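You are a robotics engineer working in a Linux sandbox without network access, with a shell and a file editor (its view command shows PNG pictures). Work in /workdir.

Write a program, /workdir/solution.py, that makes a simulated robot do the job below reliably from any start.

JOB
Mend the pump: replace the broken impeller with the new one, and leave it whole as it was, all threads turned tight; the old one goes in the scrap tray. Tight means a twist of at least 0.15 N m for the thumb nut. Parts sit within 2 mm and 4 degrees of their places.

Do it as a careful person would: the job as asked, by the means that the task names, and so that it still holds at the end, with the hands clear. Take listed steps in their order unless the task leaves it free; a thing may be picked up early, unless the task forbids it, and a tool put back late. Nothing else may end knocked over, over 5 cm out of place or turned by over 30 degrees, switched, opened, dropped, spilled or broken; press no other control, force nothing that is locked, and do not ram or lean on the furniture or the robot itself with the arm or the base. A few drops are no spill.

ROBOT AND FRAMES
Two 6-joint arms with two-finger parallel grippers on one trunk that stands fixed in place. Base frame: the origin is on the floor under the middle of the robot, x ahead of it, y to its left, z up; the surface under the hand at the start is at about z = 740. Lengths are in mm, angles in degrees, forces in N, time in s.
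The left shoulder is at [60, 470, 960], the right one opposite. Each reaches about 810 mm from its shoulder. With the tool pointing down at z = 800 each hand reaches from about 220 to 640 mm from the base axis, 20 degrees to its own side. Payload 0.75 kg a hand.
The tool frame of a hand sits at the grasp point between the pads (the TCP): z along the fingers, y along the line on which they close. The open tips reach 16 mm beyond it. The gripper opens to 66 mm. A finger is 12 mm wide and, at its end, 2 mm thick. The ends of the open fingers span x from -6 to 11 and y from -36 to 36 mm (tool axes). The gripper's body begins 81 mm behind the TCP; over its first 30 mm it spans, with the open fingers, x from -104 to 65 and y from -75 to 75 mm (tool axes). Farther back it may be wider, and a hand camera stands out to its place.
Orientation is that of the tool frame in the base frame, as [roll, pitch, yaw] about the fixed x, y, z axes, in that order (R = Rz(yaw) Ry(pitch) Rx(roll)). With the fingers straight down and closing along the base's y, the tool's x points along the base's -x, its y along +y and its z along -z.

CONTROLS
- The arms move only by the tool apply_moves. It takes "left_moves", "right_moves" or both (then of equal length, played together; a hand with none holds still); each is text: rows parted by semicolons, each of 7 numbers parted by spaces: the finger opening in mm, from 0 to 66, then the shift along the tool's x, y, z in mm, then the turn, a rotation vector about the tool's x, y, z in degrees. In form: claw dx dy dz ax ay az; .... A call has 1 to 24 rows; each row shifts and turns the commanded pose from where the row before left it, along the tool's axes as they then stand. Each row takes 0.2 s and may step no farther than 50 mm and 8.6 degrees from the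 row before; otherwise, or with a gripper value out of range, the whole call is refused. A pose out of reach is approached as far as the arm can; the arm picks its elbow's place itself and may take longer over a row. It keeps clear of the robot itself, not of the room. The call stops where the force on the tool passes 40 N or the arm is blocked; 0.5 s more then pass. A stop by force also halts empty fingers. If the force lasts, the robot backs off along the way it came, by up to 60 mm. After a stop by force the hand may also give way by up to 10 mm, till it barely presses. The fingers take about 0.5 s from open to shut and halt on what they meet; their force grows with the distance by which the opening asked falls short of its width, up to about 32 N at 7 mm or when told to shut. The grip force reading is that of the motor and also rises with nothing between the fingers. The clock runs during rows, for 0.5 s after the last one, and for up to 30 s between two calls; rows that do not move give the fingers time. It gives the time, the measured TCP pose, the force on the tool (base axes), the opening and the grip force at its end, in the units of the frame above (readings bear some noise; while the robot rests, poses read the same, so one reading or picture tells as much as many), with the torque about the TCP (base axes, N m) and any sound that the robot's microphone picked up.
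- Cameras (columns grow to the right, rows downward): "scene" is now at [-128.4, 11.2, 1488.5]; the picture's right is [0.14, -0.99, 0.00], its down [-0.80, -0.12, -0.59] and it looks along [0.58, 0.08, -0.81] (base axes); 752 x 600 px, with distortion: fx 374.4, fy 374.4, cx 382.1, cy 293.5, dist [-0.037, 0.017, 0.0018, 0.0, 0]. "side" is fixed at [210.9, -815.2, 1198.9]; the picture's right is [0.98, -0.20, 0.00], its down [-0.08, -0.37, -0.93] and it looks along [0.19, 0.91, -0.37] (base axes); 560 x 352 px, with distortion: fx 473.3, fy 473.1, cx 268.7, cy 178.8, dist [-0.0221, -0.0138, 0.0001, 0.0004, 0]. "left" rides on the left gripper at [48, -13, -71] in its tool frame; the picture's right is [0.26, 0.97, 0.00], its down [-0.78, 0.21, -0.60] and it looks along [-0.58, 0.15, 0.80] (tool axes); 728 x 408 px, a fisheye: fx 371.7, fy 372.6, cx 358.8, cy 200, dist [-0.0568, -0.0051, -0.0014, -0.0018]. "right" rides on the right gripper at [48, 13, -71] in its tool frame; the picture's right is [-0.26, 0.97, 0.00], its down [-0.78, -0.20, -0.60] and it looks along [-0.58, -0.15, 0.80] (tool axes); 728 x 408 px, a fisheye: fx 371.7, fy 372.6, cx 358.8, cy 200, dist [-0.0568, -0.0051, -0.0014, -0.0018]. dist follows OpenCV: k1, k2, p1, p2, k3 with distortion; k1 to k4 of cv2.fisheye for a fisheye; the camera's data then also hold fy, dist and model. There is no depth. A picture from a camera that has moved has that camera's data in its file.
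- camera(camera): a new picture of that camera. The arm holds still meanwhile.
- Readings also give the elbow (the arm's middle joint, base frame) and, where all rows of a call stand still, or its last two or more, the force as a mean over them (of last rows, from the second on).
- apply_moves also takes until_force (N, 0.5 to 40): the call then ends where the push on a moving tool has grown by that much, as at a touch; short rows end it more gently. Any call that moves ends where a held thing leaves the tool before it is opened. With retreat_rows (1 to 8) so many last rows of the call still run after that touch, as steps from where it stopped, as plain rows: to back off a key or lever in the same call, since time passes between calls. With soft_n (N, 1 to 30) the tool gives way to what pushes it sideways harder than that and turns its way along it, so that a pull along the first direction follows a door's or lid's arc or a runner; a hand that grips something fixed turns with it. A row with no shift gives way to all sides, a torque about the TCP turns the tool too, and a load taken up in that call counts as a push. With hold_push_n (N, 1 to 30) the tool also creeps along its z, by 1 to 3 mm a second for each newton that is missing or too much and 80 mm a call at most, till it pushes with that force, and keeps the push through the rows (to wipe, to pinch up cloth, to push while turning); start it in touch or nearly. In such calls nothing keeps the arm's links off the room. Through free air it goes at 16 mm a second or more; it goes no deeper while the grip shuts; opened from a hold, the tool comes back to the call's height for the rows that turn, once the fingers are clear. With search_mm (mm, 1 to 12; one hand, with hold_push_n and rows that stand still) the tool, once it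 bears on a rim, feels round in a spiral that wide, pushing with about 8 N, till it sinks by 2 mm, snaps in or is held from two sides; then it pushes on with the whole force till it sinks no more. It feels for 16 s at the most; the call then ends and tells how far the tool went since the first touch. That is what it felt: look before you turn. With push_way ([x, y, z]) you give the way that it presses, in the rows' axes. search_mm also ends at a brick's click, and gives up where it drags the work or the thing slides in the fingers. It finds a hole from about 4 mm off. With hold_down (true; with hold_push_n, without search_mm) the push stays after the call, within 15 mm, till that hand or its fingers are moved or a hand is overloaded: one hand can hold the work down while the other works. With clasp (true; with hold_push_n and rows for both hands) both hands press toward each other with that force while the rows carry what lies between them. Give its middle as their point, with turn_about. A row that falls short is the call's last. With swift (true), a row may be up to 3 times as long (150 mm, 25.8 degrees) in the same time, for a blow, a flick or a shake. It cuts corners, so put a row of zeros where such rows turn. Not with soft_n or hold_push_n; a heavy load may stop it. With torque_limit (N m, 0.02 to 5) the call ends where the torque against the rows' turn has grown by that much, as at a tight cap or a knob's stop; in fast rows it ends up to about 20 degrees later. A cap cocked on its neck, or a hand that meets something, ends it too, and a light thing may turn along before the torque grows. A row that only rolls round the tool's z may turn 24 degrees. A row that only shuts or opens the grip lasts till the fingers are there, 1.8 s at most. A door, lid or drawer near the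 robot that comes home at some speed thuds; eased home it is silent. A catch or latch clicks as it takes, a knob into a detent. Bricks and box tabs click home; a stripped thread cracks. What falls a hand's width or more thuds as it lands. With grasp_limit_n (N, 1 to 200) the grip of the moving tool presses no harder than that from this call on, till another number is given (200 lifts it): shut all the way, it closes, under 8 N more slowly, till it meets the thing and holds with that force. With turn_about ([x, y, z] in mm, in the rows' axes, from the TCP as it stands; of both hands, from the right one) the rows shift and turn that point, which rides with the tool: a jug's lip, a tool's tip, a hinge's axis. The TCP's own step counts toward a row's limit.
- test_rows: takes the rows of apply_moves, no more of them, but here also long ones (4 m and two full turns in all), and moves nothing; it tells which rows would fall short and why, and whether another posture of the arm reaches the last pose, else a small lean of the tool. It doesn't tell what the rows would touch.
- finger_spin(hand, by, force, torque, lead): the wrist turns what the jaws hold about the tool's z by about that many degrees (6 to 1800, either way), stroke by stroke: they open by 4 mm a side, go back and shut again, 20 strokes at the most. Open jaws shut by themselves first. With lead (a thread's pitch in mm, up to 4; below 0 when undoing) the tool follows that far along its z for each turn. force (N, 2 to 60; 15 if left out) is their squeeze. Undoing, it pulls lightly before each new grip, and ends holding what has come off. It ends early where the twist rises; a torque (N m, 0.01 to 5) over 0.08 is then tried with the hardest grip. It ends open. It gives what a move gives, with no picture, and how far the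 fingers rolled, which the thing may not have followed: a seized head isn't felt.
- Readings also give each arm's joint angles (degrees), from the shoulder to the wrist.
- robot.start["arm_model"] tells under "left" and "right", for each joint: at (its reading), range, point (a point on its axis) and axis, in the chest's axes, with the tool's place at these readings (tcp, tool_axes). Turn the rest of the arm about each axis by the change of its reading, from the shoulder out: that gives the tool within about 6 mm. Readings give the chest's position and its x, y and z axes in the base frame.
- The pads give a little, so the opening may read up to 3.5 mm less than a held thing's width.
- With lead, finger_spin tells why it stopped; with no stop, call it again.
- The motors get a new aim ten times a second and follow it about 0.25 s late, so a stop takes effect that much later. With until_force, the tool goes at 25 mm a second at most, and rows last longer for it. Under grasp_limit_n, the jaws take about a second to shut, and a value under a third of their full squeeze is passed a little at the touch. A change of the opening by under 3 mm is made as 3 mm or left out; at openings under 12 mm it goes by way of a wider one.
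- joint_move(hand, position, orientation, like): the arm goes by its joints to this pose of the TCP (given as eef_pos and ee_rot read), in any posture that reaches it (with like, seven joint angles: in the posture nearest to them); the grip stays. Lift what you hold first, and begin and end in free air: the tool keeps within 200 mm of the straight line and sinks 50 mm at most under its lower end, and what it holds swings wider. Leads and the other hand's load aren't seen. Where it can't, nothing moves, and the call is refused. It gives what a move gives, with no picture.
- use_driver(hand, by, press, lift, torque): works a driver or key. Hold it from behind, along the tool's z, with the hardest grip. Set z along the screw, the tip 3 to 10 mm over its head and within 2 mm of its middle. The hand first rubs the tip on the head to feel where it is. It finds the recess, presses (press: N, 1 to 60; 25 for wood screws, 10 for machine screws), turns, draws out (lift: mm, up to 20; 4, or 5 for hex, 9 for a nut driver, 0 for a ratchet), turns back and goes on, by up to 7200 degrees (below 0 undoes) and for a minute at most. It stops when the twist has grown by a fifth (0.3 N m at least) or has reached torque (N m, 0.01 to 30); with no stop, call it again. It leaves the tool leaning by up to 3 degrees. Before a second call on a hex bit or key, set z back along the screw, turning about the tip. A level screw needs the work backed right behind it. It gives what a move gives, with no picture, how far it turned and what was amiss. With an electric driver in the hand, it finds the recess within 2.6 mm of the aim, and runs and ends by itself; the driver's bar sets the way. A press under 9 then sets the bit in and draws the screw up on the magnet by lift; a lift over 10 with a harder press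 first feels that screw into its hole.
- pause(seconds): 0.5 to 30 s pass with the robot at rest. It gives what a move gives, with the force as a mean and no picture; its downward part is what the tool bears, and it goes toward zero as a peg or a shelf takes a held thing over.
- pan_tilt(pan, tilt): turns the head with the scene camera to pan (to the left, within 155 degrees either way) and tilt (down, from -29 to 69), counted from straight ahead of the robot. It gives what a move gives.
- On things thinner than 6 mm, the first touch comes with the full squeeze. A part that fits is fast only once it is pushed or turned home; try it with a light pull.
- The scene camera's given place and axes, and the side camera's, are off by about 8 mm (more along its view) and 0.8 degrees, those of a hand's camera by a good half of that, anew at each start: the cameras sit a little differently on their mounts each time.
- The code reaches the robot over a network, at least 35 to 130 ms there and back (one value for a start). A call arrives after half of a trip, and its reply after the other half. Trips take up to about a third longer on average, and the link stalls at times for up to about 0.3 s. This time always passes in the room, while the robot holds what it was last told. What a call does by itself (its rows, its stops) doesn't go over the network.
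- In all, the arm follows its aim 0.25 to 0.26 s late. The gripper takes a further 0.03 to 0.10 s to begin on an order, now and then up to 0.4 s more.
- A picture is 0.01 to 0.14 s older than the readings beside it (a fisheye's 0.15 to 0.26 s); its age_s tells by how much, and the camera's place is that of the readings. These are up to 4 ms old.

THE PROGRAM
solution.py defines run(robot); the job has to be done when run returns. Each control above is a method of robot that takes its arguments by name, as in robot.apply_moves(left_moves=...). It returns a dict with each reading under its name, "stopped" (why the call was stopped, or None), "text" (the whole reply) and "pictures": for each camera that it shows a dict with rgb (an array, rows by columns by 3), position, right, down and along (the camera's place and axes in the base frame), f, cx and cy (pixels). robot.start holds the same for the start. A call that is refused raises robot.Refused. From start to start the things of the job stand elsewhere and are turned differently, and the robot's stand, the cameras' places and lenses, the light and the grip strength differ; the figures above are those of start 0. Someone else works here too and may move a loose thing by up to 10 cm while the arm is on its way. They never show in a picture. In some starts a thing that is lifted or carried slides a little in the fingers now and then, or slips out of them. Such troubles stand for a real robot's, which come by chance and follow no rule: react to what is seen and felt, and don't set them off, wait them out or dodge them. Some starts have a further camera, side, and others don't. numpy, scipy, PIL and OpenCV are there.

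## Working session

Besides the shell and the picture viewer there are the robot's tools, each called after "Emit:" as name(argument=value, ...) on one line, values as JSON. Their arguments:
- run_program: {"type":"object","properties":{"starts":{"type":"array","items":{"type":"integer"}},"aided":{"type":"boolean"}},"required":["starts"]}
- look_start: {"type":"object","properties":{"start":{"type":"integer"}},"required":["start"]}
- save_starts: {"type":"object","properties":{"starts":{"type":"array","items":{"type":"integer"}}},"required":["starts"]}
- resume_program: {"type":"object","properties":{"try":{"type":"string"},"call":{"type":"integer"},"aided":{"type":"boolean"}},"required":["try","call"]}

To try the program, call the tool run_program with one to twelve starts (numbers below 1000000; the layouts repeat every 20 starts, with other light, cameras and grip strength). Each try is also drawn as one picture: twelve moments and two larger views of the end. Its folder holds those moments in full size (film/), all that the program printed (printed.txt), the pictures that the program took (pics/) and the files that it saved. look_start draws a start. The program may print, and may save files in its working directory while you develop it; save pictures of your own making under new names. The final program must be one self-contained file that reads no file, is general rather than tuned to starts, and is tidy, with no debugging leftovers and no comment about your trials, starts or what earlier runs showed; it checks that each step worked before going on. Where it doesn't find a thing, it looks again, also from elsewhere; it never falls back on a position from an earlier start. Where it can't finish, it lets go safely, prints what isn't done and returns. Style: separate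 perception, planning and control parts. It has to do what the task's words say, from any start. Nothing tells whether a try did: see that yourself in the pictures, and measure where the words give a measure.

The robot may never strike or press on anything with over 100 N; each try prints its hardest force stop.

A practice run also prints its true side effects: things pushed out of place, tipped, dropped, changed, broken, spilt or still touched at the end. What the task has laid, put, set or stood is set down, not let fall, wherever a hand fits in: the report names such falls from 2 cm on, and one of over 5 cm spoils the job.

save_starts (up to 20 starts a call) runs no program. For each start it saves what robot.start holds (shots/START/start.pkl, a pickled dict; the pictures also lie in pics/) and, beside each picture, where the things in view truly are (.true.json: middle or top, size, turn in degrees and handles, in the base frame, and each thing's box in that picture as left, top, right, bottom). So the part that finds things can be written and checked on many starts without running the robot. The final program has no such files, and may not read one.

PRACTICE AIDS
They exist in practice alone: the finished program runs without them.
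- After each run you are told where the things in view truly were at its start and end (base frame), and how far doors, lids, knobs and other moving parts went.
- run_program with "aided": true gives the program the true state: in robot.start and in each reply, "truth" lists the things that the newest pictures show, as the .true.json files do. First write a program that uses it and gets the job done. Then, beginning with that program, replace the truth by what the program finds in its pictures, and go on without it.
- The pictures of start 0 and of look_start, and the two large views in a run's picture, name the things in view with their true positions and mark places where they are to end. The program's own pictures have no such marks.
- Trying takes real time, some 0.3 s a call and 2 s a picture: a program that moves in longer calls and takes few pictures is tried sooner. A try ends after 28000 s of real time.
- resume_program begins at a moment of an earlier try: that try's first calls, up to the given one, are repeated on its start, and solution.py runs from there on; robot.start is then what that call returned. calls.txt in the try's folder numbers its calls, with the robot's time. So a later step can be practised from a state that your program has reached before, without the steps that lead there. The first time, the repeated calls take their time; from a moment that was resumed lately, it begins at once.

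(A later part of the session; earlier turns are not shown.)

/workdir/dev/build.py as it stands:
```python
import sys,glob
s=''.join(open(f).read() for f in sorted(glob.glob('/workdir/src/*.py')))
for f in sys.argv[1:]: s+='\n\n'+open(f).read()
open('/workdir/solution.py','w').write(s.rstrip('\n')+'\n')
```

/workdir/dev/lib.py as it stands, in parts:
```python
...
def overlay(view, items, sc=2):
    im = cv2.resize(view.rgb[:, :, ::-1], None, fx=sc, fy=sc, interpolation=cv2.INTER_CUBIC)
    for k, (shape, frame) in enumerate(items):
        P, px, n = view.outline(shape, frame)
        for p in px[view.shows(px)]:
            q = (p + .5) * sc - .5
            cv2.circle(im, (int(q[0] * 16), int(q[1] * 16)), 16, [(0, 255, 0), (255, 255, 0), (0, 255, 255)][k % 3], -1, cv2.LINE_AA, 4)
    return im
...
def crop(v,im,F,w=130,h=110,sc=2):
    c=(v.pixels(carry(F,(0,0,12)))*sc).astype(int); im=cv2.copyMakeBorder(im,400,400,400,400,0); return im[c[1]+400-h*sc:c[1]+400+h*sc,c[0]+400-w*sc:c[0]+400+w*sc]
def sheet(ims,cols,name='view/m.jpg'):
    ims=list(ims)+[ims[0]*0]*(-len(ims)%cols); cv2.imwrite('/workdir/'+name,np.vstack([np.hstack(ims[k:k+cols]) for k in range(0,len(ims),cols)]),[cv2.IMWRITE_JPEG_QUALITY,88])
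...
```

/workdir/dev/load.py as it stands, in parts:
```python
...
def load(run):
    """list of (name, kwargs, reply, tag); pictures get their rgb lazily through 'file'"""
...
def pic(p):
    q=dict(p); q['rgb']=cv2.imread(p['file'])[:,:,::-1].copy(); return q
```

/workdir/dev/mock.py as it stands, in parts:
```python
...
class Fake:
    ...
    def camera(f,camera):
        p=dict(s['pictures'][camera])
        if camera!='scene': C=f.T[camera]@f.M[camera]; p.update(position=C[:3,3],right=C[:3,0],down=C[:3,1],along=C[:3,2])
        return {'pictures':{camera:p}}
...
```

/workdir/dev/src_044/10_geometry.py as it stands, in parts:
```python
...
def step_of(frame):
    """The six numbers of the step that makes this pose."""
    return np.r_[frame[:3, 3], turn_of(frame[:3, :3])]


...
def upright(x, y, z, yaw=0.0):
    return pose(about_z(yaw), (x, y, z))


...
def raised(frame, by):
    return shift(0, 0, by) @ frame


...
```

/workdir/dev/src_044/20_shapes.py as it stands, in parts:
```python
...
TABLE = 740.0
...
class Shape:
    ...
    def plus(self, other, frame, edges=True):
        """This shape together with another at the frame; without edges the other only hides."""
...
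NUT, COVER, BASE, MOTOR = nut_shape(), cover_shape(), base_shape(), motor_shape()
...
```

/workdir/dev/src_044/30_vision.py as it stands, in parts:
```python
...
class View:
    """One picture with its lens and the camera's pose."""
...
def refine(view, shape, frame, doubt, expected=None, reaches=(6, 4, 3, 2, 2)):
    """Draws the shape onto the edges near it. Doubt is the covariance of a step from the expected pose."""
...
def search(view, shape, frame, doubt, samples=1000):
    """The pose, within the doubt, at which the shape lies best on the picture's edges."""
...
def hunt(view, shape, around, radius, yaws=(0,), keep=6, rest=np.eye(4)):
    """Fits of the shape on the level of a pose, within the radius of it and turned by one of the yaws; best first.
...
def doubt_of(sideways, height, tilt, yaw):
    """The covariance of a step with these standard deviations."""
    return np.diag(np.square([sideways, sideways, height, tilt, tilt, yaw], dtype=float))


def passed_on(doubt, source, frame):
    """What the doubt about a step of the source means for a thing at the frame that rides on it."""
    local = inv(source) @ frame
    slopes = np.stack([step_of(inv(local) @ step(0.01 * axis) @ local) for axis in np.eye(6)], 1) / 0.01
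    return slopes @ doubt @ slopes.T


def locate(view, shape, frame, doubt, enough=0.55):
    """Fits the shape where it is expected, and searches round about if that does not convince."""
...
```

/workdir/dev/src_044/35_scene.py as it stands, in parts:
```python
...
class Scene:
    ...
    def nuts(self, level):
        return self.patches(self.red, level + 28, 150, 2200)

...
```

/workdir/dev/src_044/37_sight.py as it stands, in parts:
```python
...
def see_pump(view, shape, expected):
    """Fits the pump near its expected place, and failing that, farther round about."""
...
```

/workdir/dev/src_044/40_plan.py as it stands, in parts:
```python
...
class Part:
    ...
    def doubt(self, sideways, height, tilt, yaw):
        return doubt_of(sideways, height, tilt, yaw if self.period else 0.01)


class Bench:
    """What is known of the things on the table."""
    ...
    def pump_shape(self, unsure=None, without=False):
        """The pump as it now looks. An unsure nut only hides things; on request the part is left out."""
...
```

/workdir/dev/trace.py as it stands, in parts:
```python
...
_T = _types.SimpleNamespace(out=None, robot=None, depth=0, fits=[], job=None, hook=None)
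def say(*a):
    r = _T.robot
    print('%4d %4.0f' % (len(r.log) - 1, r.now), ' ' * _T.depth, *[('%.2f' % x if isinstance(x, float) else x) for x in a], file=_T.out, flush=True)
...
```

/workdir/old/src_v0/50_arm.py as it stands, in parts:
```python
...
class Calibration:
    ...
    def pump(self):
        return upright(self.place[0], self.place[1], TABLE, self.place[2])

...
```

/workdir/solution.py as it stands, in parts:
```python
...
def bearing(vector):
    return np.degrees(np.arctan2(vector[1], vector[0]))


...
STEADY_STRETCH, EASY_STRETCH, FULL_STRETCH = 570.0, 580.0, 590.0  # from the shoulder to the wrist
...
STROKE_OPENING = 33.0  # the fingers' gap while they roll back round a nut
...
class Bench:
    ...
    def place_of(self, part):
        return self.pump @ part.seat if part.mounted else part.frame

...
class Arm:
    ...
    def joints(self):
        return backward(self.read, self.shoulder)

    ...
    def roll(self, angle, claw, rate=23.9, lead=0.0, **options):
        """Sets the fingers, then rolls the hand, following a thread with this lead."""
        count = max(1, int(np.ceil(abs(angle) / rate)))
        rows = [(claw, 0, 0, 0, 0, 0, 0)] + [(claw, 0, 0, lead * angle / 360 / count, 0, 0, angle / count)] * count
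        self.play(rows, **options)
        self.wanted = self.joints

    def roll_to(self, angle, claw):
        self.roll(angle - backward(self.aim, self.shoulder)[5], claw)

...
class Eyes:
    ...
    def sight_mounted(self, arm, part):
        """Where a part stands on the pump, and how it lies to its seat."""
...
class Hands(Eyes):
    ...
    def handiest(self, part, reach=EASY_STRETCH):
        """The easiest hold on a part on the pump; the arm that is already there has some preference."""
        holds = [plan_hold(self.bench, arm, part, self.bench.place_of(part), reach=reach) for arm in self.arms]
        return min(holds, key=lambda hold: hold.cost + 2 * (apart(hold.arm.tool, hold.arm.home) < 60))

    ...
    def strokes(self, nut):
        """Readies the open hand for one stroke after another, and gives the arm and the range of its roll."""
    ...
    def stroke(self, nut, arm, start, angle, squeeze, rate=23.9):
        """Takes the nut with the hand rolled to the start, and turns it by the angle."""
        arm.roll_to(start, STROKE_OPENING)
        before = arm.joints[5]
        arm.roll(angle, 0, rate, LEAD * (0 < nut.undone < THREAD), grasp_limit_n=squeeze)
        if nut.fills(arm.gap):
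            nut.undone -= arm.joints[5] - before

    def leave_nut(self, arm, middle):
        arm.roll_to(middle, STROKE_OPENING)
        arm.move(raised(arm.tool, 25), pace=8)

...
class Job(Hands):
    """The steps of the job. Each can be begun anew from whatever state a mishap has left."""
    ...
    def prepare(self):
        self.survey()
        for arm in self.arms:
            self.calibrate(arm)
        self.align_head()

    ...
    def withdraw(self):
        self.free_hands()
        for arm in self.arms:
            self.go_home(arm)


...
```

```bash
cd /workdir && for r in 110 115 111; do echo "== $r"; python3 - $r <<'E'
import sys,json,glob,re
r=sys.argv[1]; calls=[l.split() for l in open(f'/workdir/runs/044_start{r}/calls.txt')]
out=[];last=0
for c in calls:
    if c[3].startswith('camera'):
        n=int(c[0]); out.append((n,float(c[1]),n-last)); last=n
print(' '.join(f'{n}(+{d})' for n,t,d in out if n>len(calls)*0.6))
E
done; cat runs/044_start110/pics/020_left.json | head -c 700; echo; cat dev/load.py; cat dev/tight.py | head -40
```

```text
== 110
1107(+7) 1119(+12) 1123(+4) 1134(+11) 1137(+3) 1140(+3) 1143(+3) 1149(+6) 1151(+2) 1155(+4) 1163(+8) 1172(+9) 1177(+5) 1185(+8) 1188(+3) 1194(+6) 1199(+5) 1211(+12) 1223(+12) 1240(+17) 1258(+18) 1290(+32) 1304(+14) 1336(+32) 1352(+16) 1375(+23) 1395(+20) 1405(+10) 1410(+5) 1433(+23) 1452(+19) 1466(+14) 1484(+18) 1499(+15) 1513(+14) 1518(+5) 1524(+6) 1536(+12) 1541(+5) 1549(+8) 1552(+3) 1555(+3) 1561(+6) 1566(+5) 1586(+20) 1603(+17) 1615(+12) 1631(+16) 1645(+14) 1662(+17) 1668(+6) 1674(+6) 1683(+9) 1688(+5) 1693(+5) 1698(+5) 1701(+3) 1704(+3) 1710(+6) 1715(+5) 1734(+19) 1746(+12) 1760(+14) 1774(+14) 1786(+12) 1800(+14) 1816(+16) 1827(+11)
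== 115
1121(+8) 1124(+3) 1127(+3) 1130(+3) 1136(+6) 1138(+2) 1142(+4) 1148(+6) 1163(+15) 1168(+5) 1176(+8) 1179(+3) 1182(+3) 1189(+7) 1194(+5) 1211(+17) 1225(+14) 1239(+14) 1251(+12) 1265(+14) 1279(+14) 1293(+14) 1305(+12) 1319(+14) 1333(+14) 1347(+14) 1361(+14) 1375(+14) 1389(+14) 1403(+14) 1417(+14) 1429(+12) 1443(+14) 1462(+19) 1473(+11) 1478(+5) 1484(+6) 1499(+15) 1504(+5) 1518(+14) 1544(+26) 1547(+3) 1550(+3) 1556(+6) 1561(+5) 1597(+36) 1625(+28) 1650(+25) 1664(+14) 1674(+10) 1679(+5) 1712(+33) 1719(+7) 1727(+8) 1739(+12) 1744(+5) 1752(+8) 1763(+11) 1774(+11) 1777(+3) 1780(+3) 1787(+7) 1792(+5) 1814(+22) 1835(+21) 1857(+22)
== 111
1403(+14) 1406(+3) 1409(+3) 1412(+3) 1418(+6) 1420(+2) 1424(+4) 1430(+6) 1442(+12) 1447(+5) 1455(+8) 1463(+8) 1468(+5) 1482(+14) 1485(+3) 1488(+3) 1494(+6) 1499(+5) 1517(+18) 1531(+14) 1543(+12) 1558(+15) 1573(+15) 1591(+18) 1617(+26) 1633(+16) 1663(+30) 1679(+16) 1691(+12) 1713(+22) 1735(+22) 1747(+12) 1768(+21) 1781(+13) 1792(+11) 1797(+5) 1803(+6) 1815(+12) 1820(+5) 1828(+8) 1831(+3) 1834(+3) 1841(+7) 1846(+5) 1872(+26) 1893(+21) 1918(+25) 1933(+15) 1959(+26) 1974(+15) 1987(+13) 1998(+11) 2003(+5) 2009(+6) 2021(+12) 2026(+5) 2034(+8) 2054(+20) 2071(+17) 2111(+40) 2119(+8) 2122(+3) 2128(+6) 2140(+12) 2145(+5) 2156(+11) 2164(+8) 2169(+5) 2177(+8) 2180(+3) 2183(+3) 2190(+7) 2195(+5) 2212(+17) 2224(+12) 2236(+12) 2257(+21) 2272(+15) 2296(+24) 2313(+17)
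{"position": [359.1, 23.4, 1001.0], "right": [-0.1228, 0.988, -0.0936], "down": [0.6913, 0.1528, 0.7061], "along": [0.712, 0.022, -0.7018], "f": 371.7, "cx": 358.8, "cy": 200.0, "fy": 372.6, "dist": [-0.0568, -0.0051, -0.0014, -0.0018], "model": "fisheye", "age_s": 0.205}
import pickle,glob,cv2,os
def load(run):
    """list of (name, kwargs, reply, tag); pictures get their rgb lazily through 'file'"""
    run=run if os.path.isdir(run) else sorted(glob.glob(f'/workdir/runs/{run}*'))[0]
    log=pickle.load(open(glob.glob(run+'/**/log.pkl',recursive=True)[0],'rb'))
    files={}
    for f in sorted(glob.glob(run+'/pics/*.png'),key=lambda f:int(os.path.basename(f).split('_')[0])):
        files.setdefault(os.path.basename(f)[:-4].split('_',1)[1],[]).append(f)
    need={}
    for e in log:
        for c,p in e[2]['pictures'].items(): need.setdefault(c,[]).append(p)
    for c,ps in need.items():
        for p,f in zip(ps[::-1],files.get(c,[])[::-1]): p['file']=f
    return log
def pic(p):
    q=dict(p); q['rgb']=cv2.imread(p['file'])[:,:,::-1].copy(); return q
import sys,re,glob
for d in sorted(glob.glob('/workdir/runs/'+sys.argv[1]+'_*')):
    o=[];on=False
    for l in open(d+'/dev.txt'):
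        w=l.split()
        if len(w)<3 or not w[0].isdigit(): continue
        if w[2]=='mount' and 'nut' in l: on=True; o.append('\n   '); n=k=0; t0=int(w[1])
        if not on: continue
        if w[2]=='dock': o.append('lean%s'%w[-1]); n=k=0
        if w[2]=='let_go': o.append('%ds'%(int(w[1])-t0))
        if w[2]=='stroke>': n+=1; u=w[5]; a=w[3]
        if w[2]=='plan_sweep>': k+=1
        if w[2]=='try_twist>':
            if n: o.append('[%dx%s,%d resets,u%s]'%(n,a,k,u)); n=0
            o.append(w[3]); after=True
        if w[2]=='sight_mounted>' and o[-1][0]=='0': o.append('h%s'%re.search(r'\[(.*?)\]',l).group(1).split()[2])
    print(d[-7:],' '.join(o))
```

```bash
cd /workdir && cat > dev/heights.py <<'E'
"""Nut heights in the hand pictures of a plain run: RUN x y yaw nut first last"""
import sys; exec(open('/workdir/dev/lib.py').read())
run=sys.argv[1]; x,y,yaw=map(float,sys.argv[2:5]); k,a,b=map(int,sys.argv[5:8])
bench=Bench(); bench.pump=upright(x,y,TABLE,yaw); bench.old.mounted=False; bench.new.mounted=True
for i,n in enumerate(bench.nuts): n.mounted=i<=k
nut=bench.nuts[k]; tiles=[]
for f in sorted(glob.glob(f'/workdir/runs/{run}/pics/*.png'),key=lambda f:int(os.path.basename(f).split('_')[0])):
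    n=int(os.path.basename(f).split('_')[0])
    if not a<=n<=b or 'scene' in f: continue
    p=json.load(open(f[:-4]+'.json')); p['file']=f; v=View(pic(p))
    sh=bench.pump_shape(nut); g=hunt(v,sh,bench.pump,30,range(-9,10,3))[0].frame
    fit=locate(v,sh,g,passed_on(doubt_of(5,5,2.5,2.5),v.camera,g)+doubt_of(4,4,0.1,3),.65); fit=see_pump(v,sh,fit.frame)
    seat=fit.frame@nut.seat; s2=NUT.plus(bench.pump_shape(nut,without=True),inv(nut.seat),edges=False)
    fits=[refine(v,s2,raised(seat,by),nut.doubt(.7,1.5,.5,2)) for by in (-1.5,0,1.5,3,4.5)]
    print(n,'pump %.2f/%d'%(fit.share,fit.count),' | '.join('%.1f (%.2f)'%(step_of(inv(seat)@q.frame)[2],q.share) for q in fits))
    best=max(fits,key=lambda q:q.share); tiles.append(crop(v,overlay(v,[(s2,best.frame)],3),best.frame,150,150,3))
sheet(tiles)
E
grep -n "^def sheet" -A6 dev/lib.py; grep -n "^def crop" -A2 dev/lib.py; python3 dev/heights.py 044_start110 455 36 -96 0 1194 1513
```

```text
26:def sheet(ims,cols,name='view/m.jpg'):
27-    ims=list(ims)+[ims[0]*0]*(-len(ims)%cols); cv2.imwrite('/workdir/'+name,np.vstack([np.hstack(ims[k:k+cols]) for k in range(0,len(ims),cols)]),[cv2.IMWRITE_JPEG_QUALITY,88])
28-def label(im,t): im=np.ascontiguousarray(im); cv2.putText(im,t,(4,16),0,.5,(0,0,0),3); cv2.putText(im,t,(4,16),0,.5,(0,255,255),1); return im
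29-def loose_of(*runs):
30-    out=[]
31-    for run in runs:
32-        for d in sorted(glob.glob('/workdir/runs/'+run)):
24:def crop(v,im,F,w=130,h=110,sc=2):
25-    c=(v.pixels(carry(F,(0,0,12)))*sc).astype(int); im=cv2.copyMakeBorder(im,400,400,400,400,0); return im[c[1]+400-h*sc:c[1]+400+h*sc,c[0]+400-w*sc:c[0]+400+w*sc]
26-def sheet(ims,cols,name='view/m.jpg'):
1197 pump 0.68/351 -2.1 (0.10) | 0.2 (0.09) | 1.8 (0.10) | 2.9 (0.17) | 5.2 (0.16)
1200 pump 0.67/352 -1.5 (0.07) | -0.0 (0.09) | 1.4 (0.12) | 2.7 (0.18) | 4.3 (0.15)
1203 pump 0.67/351 -1.1 (0.10) | 0.1 (0.09) | 2.1 (0.10) | 3.3 (0.10) | 4.4 (0.17)
1206 pump 0.63/352 -1.6 (0.07) | 0.1 (0.07) | 1.9 (0.08) | 3.8 (0.10) | 3.9 (0.12)
1212 pump 0.76/391 -2.1 (0.18) | 0.6 (0.21) | 1.3 (0.22) | 2.3 (0.22) | 4.1 (0.12)
1214 pump 0.76/391 -2.0 (0.24) | 0.3 (0.16) | 1.3 (0.25) | 2.2 (0.26) | 4.2 (0.12)
1218 pump 0.59/314 -2.0 (0.20) | -0.4 (0.27) | 1.5 (0.14) | 2.5 (0.07) | 4.2 (0.07)
1227 pump 0.48/208 -1.5 (0.00) | -0.0 (0.00) | 1.5 (0.00) | 3.0 (0.00) | 4.5 (0.00)
1236 pump 0.59/223 -1.5 (0.00) | 0.0 (0.00) | 1.5 (0.00) | 3.0 (0.00) | 4.5 (0.00)
1241 pump 0.76/76 -1.8 (0.13) | -0.7 (0.07) | 0.6 (0.09) | 2.5 (0.07) | 4.5 (0.03)
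1249 pump 0.68/139 -1.0 (0.18) | -0.1 (0.29) | 1.7 (0.23) | 2.8 (0.17) | 3.8 (0.21)
1252 pump 0.66/128 -2.4 (0.32) | -0.5 (0.33) | 2.9 (0.49) | 4.1 (0.64) | 4.2 (0.60)
1258 pump 0.27/369 -2.0 (0.28) | 0.1 (0.27) | 1.7 (0.25) | 2.8 (0.24) | 4.6 (0.22)
1263 pump 0.62/118 -1.7 (0.21) | 0.8 (0.35) | 2.9 (0.35) | 4.2 (0.46) | 5.7 (0.55)
1275 pump 0.89/122 -1.4 (0.34) | 2.2 (0.47) | 3.3 (0.65) | 3.6 (0.62) | 4.0 (0.60)
1288 pump 0.62/119 -1.8 (0.24) | 1.2 (0.26) | 3.0 (0.34) | 4.3 (0.34) | 5.8 (0.69)
1305 pump 0.69/111 -1.8 (0.34) | 0.7 (0.40) | 3.4 (0.57) | 4.1 (0.60) | 4.5 (0.60)
1323 pump 0.61/113 -1.2 (0.31) | 1.0 (0.36) | 3.3 (0.59) | 3.6 (0.56) | 4.3 (0.53)
1356 pump 0.66/129 -1.2 (0.27) | 1.0 (0.26) | 1.8 (0.31) | 2.5 (0.32) | 3.8 (0.22)
1370 pump 0.66/123 -0.9 (0.28) | 1.2 (0.37) | 1.9 (0.37) | 2.6 (0.44) | 3.8 (0.31)
1403 pump 0.65/113 0.4 (0.56) | 0.8 (0.54) | 1.0 (0.52) | 3.0 (0.37) | 3.9 (0.37)
1419 pump 0.63/116 -1.1 (0.44) | 0.9 (0.37) | 1.2 (0.38) | 2.2 (0.40) | 3.3 (0.38)
1442 pump 0.69/105 -0.5 (0.40) | 1.4 (0.44) | 2.1 (0.50) | 2.4 (0.50) | 4.3 (0.46)
1463 pump 0.67/117 -0.1 (0.35) | 0.7 (0.41) | 1.2 (0.54) | 3.1 (0.51) | 3.6 (0.47)
1473 pump 0.94/18 -0.6 (0.76) | -0.3 (0.74) | 0.0 (0.74) | 2.8 (0.39) | 3.8 (0.36)
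1478 pump 0.66/122 -0.0 (0.51) | 0.3 (0.49) | 0.7 (0.47) | 1.3 (0.41) | 3.3 (0.21)
1501 pump 0.66/131 -0.5 (0.34) | 1.1 (0.46) | 1.8 (0.59) | 2.6 (0.50) | 4.3 (0.37)Traceback (most recent call last):
  File "/workdir/dev/heights.py", line 17, in <module>
    sheet(tiles)
    ~~~~~^^^^^^^
TypeError: sheet() missing 1 required positional argument: 'cols'
```

```bash
cd /workdir && cat > dev/turns.py <<'E'
"""True turn of each nut (relative to the pump) from the first look after it was let go on its stud to the end."""
import sys,glob,pickle,re,numpy as np
wrap=lambda a:(a+180)%360-180
for d in sorted(glob.glob('/workdir/runs/'+sys.argv[1]+'_start*')):
    log=pickle.load(open(d+'/log.pkl','rb')); L=open(d+'/dev.txt').read().split('\n'); out=[]; on=False; marks=[]
    for l in L:
        w=l.split()
        if len(w)<3 or not w[0].isdigit(): continue
        if w[2]=='dock': on='nut' in l; lean=w[-1]
        if on and w[2]=='let_go': p=[float(x) for x in re.search(r'\[(.*?)\]',l).group(1).split()]; marks.append((int(w[0]),p,lean)); on=False
    cams=[(i,e[2].get('truth',[])) for i,e in enumerate(log) if e[0]=='camera']
    def rel(T,p):
        n=[t for t in T if t['name']=='thumb nut' and 'centre' in t and np.hypot(t['centre'][0]-p[0],t['centre'][1]-p[1])<25]; m=[t for t in T if t['name'] in('pump motor','pump cover') and 'centre' in t]
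        return (n[0]['yaw']-m[0]['yaw'],n[0]['centre'][2]) if n and m else None
    for i,p,lean in marks:
        r=[x for x in (rel(T,p) for k,T in cams if k>i) if x]
        out.append('l%s z%.1f->%.1f turn %+4.0f'%(lean,r[0][1],r[-1][1],wrap(r[0][0]-r[-1][0]-2160)))
    print(d[-7:],' | '.join(out))
E
python3 dev/turns.py 043; python3 dev/turns.py 040; python3 dev/tight.py 043
```

```text
start80 l-0 z836.0->831.0 turn  +41 | l1 z836.0->831.0 turn  +41 | l1 z836.0->831.0 turn  +40
start81 l0 z836.0->831.0 turn +141 | l-0 z836.0->831.0 turn  +40 | l-1 z836.0->831.0 turn  +41
start82 l13 z836.0->831.0 turn  +36 | l3 z836.0->831.0 turn  +39 | l0 z836.0->831.0 turn  +41
start84 l21 z836.0->831.0 turn  +36 | l1 z836.0->831.0 turn  +58 | l-1 z836.0->831.0 turn  +42
start87 l11 z836.0->831.0 turn  +53 | l3 z836.0->831.0 turn  +46 | l1 z836.0->831.0 turn  +41
start88 l0 z836.0->831.0 turn  +40 | l1 z836.0->831.0 turn  +40 | l0 z836.0->831.0 turn  +42
start89 l-0 z836.0->831.0 turn  +41 | l1 z836.0->831.0 turn  +41 | l-0 z836.0->831.0 turn  +41
start92 l1 z836.0->831.0 turn  +41 | l1 z836.0->831.0 turn  +42 | l-2 z836.0->831.0 turn  +41
start93 l11 z836.0->831.0 turn  +44 | l-0 z836.0->831.0 turn  +47 | l-0 z836.0->831.0 turn +102
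start94 l7 z836.0->831.0 turn  +52 | l1 z836.0->831.0 turn  +40 | l1 z836.0->831.0 turn  +54
start98 l0 z836.0->831.0 turn  +57 | l1 z836.0->831.0 turn  +44 | l1 z836.0->831.0 turn +102
start99 l1 z836.0->831.0 turn  +71 | l-1 z836.0->831.0 turn  +40 | l1 z836.0->831.0 turn  +43
start21 l1 z836.0->831.0 turn  +41
start22 l14 z836.0->831.0 turn  +85 | l3 z836.0->831.0 turn  +40 | l4 z836.0->831.0 turn  +62
start23 l1 z836.0->831.0 turn  +56 | l1 z836.0->831.0 turn  +56 | l1 z836.0->831.0 turn  +41
start25 l5 z836.0->831.0 turn  +38 | l14 z836.0->831.0 turn  +39 | l1 z836.0->831.0 turn  +39
start26 l0 z836.0->831.0 turn  +41 | l1 z836.0->831.0 turn  +39 | l1 z836.0->831.0 turn  +40
start30 l14 z836.0->831.0 turn  +38 | l0 z836.0->831.0 turn +105 | l7 z836.0->831.0 turn  +42
start31 l22 z836.0->831.0 turn  -37 | l1 z836.0->831.0 turn  +58 | l6 z836.0->831.0 turn  +56
start35 l10 z836.0->831.0 turn  +57 | l3 z836.0->831.0 turn  +46 | l5 z836.0->831.0 turn  +55
start36 l1 z836.0->831.0 turn  +47 | l1 z836.0->831.0 turn  +60 | l1 z836.0->831.0 turn  +62
start37 l2 z836.0->831.0 turn  +39 | l4 z836.0->831.0 turn  +42 | l2 z836.0->831.0 turn  +40
start38 l1 z836.0->831.0 turn  +45 | l1 z836.0->831.0 turn  +59 | l1 z836.0->831.0 turn  +45
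start39 l1 z836.0->831.0 turn  +41 | l1 z836.0->831.0 turn +147 | l2 z836.0->831.0 turn  +41
start80 
    lean-0 58s [38x60,3 resets,u-32] 0.42 0.36 h-1.7 0.35 h-0.4 
    lean1 53s [22x80,2 resets,u-65] 0.36 0.31 0.33 h-1. 
    lean1 72s [19x86,1 resets,u-18] 0.24 0.24 0.17 [1x80,1 resets,u-169] 0.30 0.28 0.20 h-1.3
start81 
    lean0 59s [20x95,4 resets,u-19] 0.03 [1x80,4 resets,u-122] 0.38 h-0.9 0.43 0.45 h-0. 
    lean-0 78s [21x80,1 resets,u-51] 0.31 0.21 0.29 h-1.6 
    lean-1 64s [16x107,2 resets,u-18] 0.31 0.38 0.38 h-1.2
start82 
    lean13 114s [51x45,13 resets,u-43] 0.43 h-0.4 0.37 h-0.6 0.37 h-0.6 
    lean3 59s [57x40,6 resets,u-9] 0.30 0.29 0.37 h-2.1 
    lean0 80s [19x81,1 resets,u-19] 0.34 0.38 0.36 h-0.5
start84 
    
    lean21 99s [51x45,12 resets,u-26] 0.35 0.51 h-0.5 0.42 h-0.8 
    lean1 76s [23x97,2 resets,u-18] 0.21 0.19 [1x80,2 resets,u-144] 0.20 [1x80,2 resets,u-247] 0.34 0.23 0.27 h-1.4 
    lean-1 44s [18x80,1 resets,u-65] 0.20 0.17 [1x80,1 resets,u-191] 0.28 0.29 0.26 h-1.4
start87 
    lean11 68s [49x50,15 resets,u-23] 0.31 0.37 0.51 h-0.3 
    lean3 81s [24x203,9 resets,u-19] 0.37 h-1.2 0.26 0.42 h-1.1 
    lean1 48s [22x80,1 resets,u-55] 0.40 0.33 0.33 h0.5
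start88 
    lean0 42s [13x180,3 resets,u-18] 0.36 0.52 0.44 h-0.2 
    lean1 53s [26x80,5 resets,u-27] 0.39 0.32 0.39 h-0.5 
    lean0 66s [12x80,2 resets,u-20] 0.26 0.31 0.27 h-1.5
start89 
    lean-0 39s [28x60,5 resets,u-25] 0.40 0.25 0.34 h-0.9 
    lean1 62s [19x80,3 resets,u-49] 0.33 0.40 0.39 h0.2 
    lean-0 55s [23x80,1 resets,u-51] 0.26 0.37 0.30 h-1.6
start92 
    lean1 63s [30x80,5 resets,u-53] 0.44 0.46 h-0.7 0.36 h-0.6 
    lean1 47s [17x120,3 resets,u-16] 0.29 0.25 0.35 h-1.6 
    lean-2 58s [18x80,2 resets,u-65] 0.37 0.39 0.34 h-1.2
start93 
    lean11 44s [48x50,8 resets,u-28] 0.51 h-0.2 0.56 0.48 h-0.5 
    lean-0 60s [7x308,3 resets,u-18] 0.52 0.46 0.54 h-1.3 
    lean-0 65s [15x80,5 resets,u-41] 0.50 0.48 0.47 h1.1
start94 
    lean7 59s [51x45,14 resets,u-32] 0.50 h-0.3 0.48 h-0.6 0.44 h-0.5 
    lean1 71s [23x80,2 resets,u-45] 0.38 0.38 0.42 h-2. 
    lean1 43s [36x65,4 resets,u-4] 0.46 0.41 0.41 h-0.7
start98 
    lean0 48s [41x50,5 resets,u-38] 0.50 0.43 0.37 h0.2 
    lean1 80s [23x80,1 resets,u-52] 0.25 h-1.6 0.27 0.30 h-1.4 
    lean1 51s [31x75,2 resets,u-59] 0.51 0.48 0.52 h-1.
start99 
    lean1 65s [19x80,3 resets,u-42] 0.39 0.34 0.35 h-1. 
    lean-1 57s [16x157,3 resets,u-18] 0.28 0.28 0.33 h-1.4 
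    lean1 47s [19x85,2 resets,u-19] 0.38 0.46 0.32 h-0.8
```

```bash
cd /workdir && cat > dev/turnseq.py <<'E'
import sys,glob,pickle,re,numpy as np
wrap=lambda a:(a+180)%360-180
d=glob.glob('/workdir/runs/'+sys.argv[1])[0]; which=int(sys.argv[2])
log=pickle.load(open(d+'/log.pkl','rb')); L=[l for l in open(d+'/dev.txt').read().split('\n') if len(l.split())>2 and l.split()[0].isdigit()]
on=False; marks=[]
for k,l in enumerate(L):
    w=l.split()
    if w[2]=='dock': on='nut' in l
    if on and w[2]=='let_go': marks.append((k,[float(x) for x in re.search(r'\[(.*?)\]',l).group(1).split()])); on=False
k0,p=marks[which]; undone='2200'; out=[]
for l in L[k0:]:
    w=l.split(); i=int(w[0])
    if w[2]=='mount' or w[2]=='END': break
    if w[2]=='stroke>': undone=w[5]; n=w[3]
    if w[2]=='try_twist>': out.append('TWIST %s'%w[3])
    if w[2]=='sight_mounted>':
        T=log[i][2].get('truth',[])
        nut=[t for t in T if t['name']=='thumb nut' and np.hypot(t['centre'][0]-p[0],t['centre'][1]-p[1])<25]; m=[t for t in T if t['name'] in('pump motor','pump cover')]
        out.append('[u%s true yaw %s z%s h%s]'%(undone,'%.0f'%wrap(nut[0]['yaw']-m[0]['yaw']) if nut and m else '?',nut[0]['centre'][2] if nut else '?',re.search(r'\[(.*?)\]',l).group(1).split()[2]))
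print(' '.join(out))
E
python3 dev/turnseq.py 040_start31 0; echo; python3 dev/turnseq.py 043_start84 0; echo; python3 dev/turnseq.py 043_start81 0; echo; python3 dev/turnseq.py 040_start30 0; echo; python3 dev/turnseq.py 040_start25 1; grep -h END runs/040_start31/dev.txt | cut -c1-600
```

```text
[u2200 true yaw -138 z836.0 h3.9] [u2151 true yaw 179 z836.0 h3.7] [u2005 true yaw 49 z835.0 h3.7] [u1956 true yaw 5 z835.0 h3.7] [u1907 true yaw -41 z835.0 h3.1] [u1859 true yaw -86 z835.0 h3.6] [u1762 true yaw -176 z835.0 h2.9] [u1713 true yaw 139 z835.0 h2.9] [u1664 true yaw 93 z835.0 h3.7] [u1614 true yaw 48 z835.0 h2.7] [u1518 true yaw -41 z834.0 h2.5] [u1421 true yaw -131 z834.0 h2.7] [u1372 true yaw -176 z834.0 h2.4] [u1323 true yaw 138 z834.0 h2.2] [u1275 true yaw 94 z834.0 h2.2] [u1226 true yaw 48 z834.0 h2.2] [u1177 true yaw 4 z834.0 h2.8] [u1031 true yaw -131 z833.0 h1.3] [u935 true yaw 140 z833.0 h1.7] [u886 true yaw 95 z833.0 h1.7] [u787 true yaw 4 z833.0 h1.7] [u739 true yaw -39 z833.0 h1.5] [u690 true yaw -86 z833.0 h1.] [u643 true yaw -130 z833.0 h0.3] [u498 true yaw 93 z832.0 h1.2] [u162 true yaw 142 z832.0 h-0.8] [u19 true yaw 6 z831.0 h-0.4] [u-29 true yaw -39 z831.0 h-0.1] TWIST 0.24 [u-29 true yaw -58 z831.0 h-0.9] TWIST 0.33 TWIST 0.23 [u-29 true yaw -101 z831.0 h-0.9]

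[u2200 true yaw 152 z836.0 h4.4] [u1894 true yaw -144 z835.0 h3.9] [u1763 true yaw 85 z835.0 h3.1] [u1414 true yaw 104 z834.0 h2.6] [u1196 true yaw -112 z834.0 h1.9] [u1109 true yaw 165 z833.0 h1.5] [u1021 true yaw 81 z833.0 h0.8] [u890 true yaw -50 z833.0 h1.5] [u672 true yaw 92 z832.0 h1.] [u496 true yaw -74 z832.0 h0.7] [u279 true yaw 69 z832.0 h-0.7] [u-26 true yaw 137 z831.0 h-0.5] TWIST 0.35 TWIST 0.51 [u-26 true yaw 118 z831.0 h-0.5] TWIST 0.42 [u-26 true yaw 117 z831.0 h-0.8]

[u2200 true yaw 118 z836.0 h3.1] [u2141 true yaw 59 z836.0 h4.4] [u1973 true yaw -111 z835.0 h4.4] [u1618 true yaw -106 z835.0 h3.4] TWIST 0.03 TWIST 0.38 [u-122 true yaw -21 z831.0 h-0.9] TWIST 0.43 TWIST 0.45 [u-122 true yaw -23 z831.0 h-0.]

[u2200 true yaw 176 z836.0 h4.4] [u2146 true yaw 126 z836.0 h4.5] [u2039 true yaw 19 z835.0 h4.9] [u1985 true yaw -30 z835.0 h4.3] [u1824 true yaw 165 z835.0 h4.1] [u1765 true yaw 109 z835.0 h3.1] [u1707 true yaw 50 z835.0 h2.9] [u1531 true yaw -125 z834.0 h3.2] [u1238 true yaw -55 z834.0 h2.7] [u943 true yaw 16 z833.0 h1.3] [u826 true yaw -100 z833.0 h1.4] [u650 true yaw 85 z832.0 h1.3] [u298 true yaw 96 z832.0 h-0.6] TWIST 0.52 TWIST 0.49 TWIST 0.41 [u-21 true yaw 138 z831.0 h-0.4]

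[u2200 true yaw 79 z836.0 h4.4] [u1986 true yaw -133 z835.0 h4.1] [u1932 true yaw 175 z835.0 h3.5] [u1611 true yaw -143 z834.0 h2.2] [u1182 true yaw 153 z834.0 h1.4] [u753 true yaw 86 z833.0 h1.] [u485 true yaw 179 z832.0 h-0.4] [u432 true yaw 127 z832.0 h0.] [u271 true yaw -32 z832.0 h0.6] [u56 true yaw 115 z831.0 h0.1] [u3 true yaw 68 z831.0 h-0.5] TWIST 0.41 [u-50 true yaw 42 z831.0 h0.2] TWIST 0.44 [u-50 true yaw 41 z831.0 h-0.3] TWIST 0.43 [u-50 true yaw 40 z831.0 h-0.5]
2395 3198  END ('pump motor', [547.0, -130.0, 784.0], -42.0, 0) ('pump cover', [556.0, -123.0, 835.0], -42.0, 0) ('new impeller', [547.0, -130.0, 822.0], 124.0, 0) ('thumb nut', [581.0, -92.0, 831.0], -143.0, 0) ('thumb nut', [497.0, -115.0, 831.0], 95.0, 0) ('thumb nut', [567.0, -178.0, 831.0], 28.0, 0) ('broken impeller', [542.0, -335.0, 755.0], -60.0, 0) ('scrap tray', [543.0, -339.0, 755.0], -114.0, 0)
```

```bash
cd /workdir
cat > dev/e18.py <<'E'
def true_yaw(arm, place, state):
    arm.robot.camera(camera=arm.side); T=_T.robot.truth
    n=[t for t in T if t['name']=='thumb nut' and norm(np.array(t['centre'][:2])-place[:2,3])<25]; m=[t for t in T if t['name'] in('pump motor','pump cover')]
    if m: state['pump']=m[0]['yaw']
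    if n:
        y=n[0]['yaw']-state['pump']; state['up']+=wrap(y-state.get('y',y)); state['y']=y
    return state['up']
def probe(j,nut,arm,middle,first,parts,force):
    arm.roll_to(middle+first-12,STROKE_OPENING); arm.roll(12,STROKE_OPENING,rate=4); f=arm.twist; a=arm.joints[5]; out=[]
    for angle in parts:
        arm.roll(angle,0,rate=4,grasp_limit_n=force); out.append('%.2f/%.0f'%(arm.twist-f,arm.joints[5]-a))
    nut.undone=max(0,nut.undone-sum(parts))
    return ' '.join(out)+' f%.2f gap%.1f'%(f,arm.gap)
def _run(robot):
    j=Job(robot); j.prepare(); b=j.bench
    nut=max(b.nuts,key=lambda n:j.handiest(n,STEADY_STRETCH).lean); lean=j.handiest(nut,STEADY_STRETCH).lean
    variants={'A':(-12,[24],32),'B':(-24,[24],32),'C':(-32,[20],32),'D':(-16,[16],32),'S':None}
    state={'up':0.0,'pump':bearing(b.pump[:,0])}; k=0
    for cycle in range(2):
        if _T.robot.now>330: break
        tight=0; phase='undo'
        for arm,low,middle,high in j.strokes(nut):
            if 'y' not in state: true_yaw(arm,b.place_of(nut),state)
            before=state['up']
            if phase=='undo':
                j.stroke(nut,arm,high,max(low-high,-90),32); nut.undone=true_yaw(arm,b.place_of(nut),state)
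                if nut.undone>300: phase='do'
                continue
            v=list(variants)[k%5]; k+=1
            if v=='S':
                angle=min(high-low,80); j.stroke(nut,arm,np.clip(middle-angle/2,low,high-angle),angle,20); r='%.2f/%.0f'%(arm.twist,angle)
            else: r=probe(j,nut,arm,middle,*variants[v])
            up=true_yaw(arm,b.place_of(nut),state); nut.undone=max(0,up)
            say('## T lean %.0f %s %s up %.0f -> %.0f range %.0f %.0f'%(lean,v,r,before,up,low-middle,high-middle))
            tight+=up<15
            if tight>=15 or _T.robot.now>480: break
        j.leave_nut(arm,middle); j.sight_mounted(arm,nut)
    j.withdraw()
E
python3 dev/build.py dev/trace.py dev/e18.py && python3 -m py_compile solution.py
```

```text
(no output)
```

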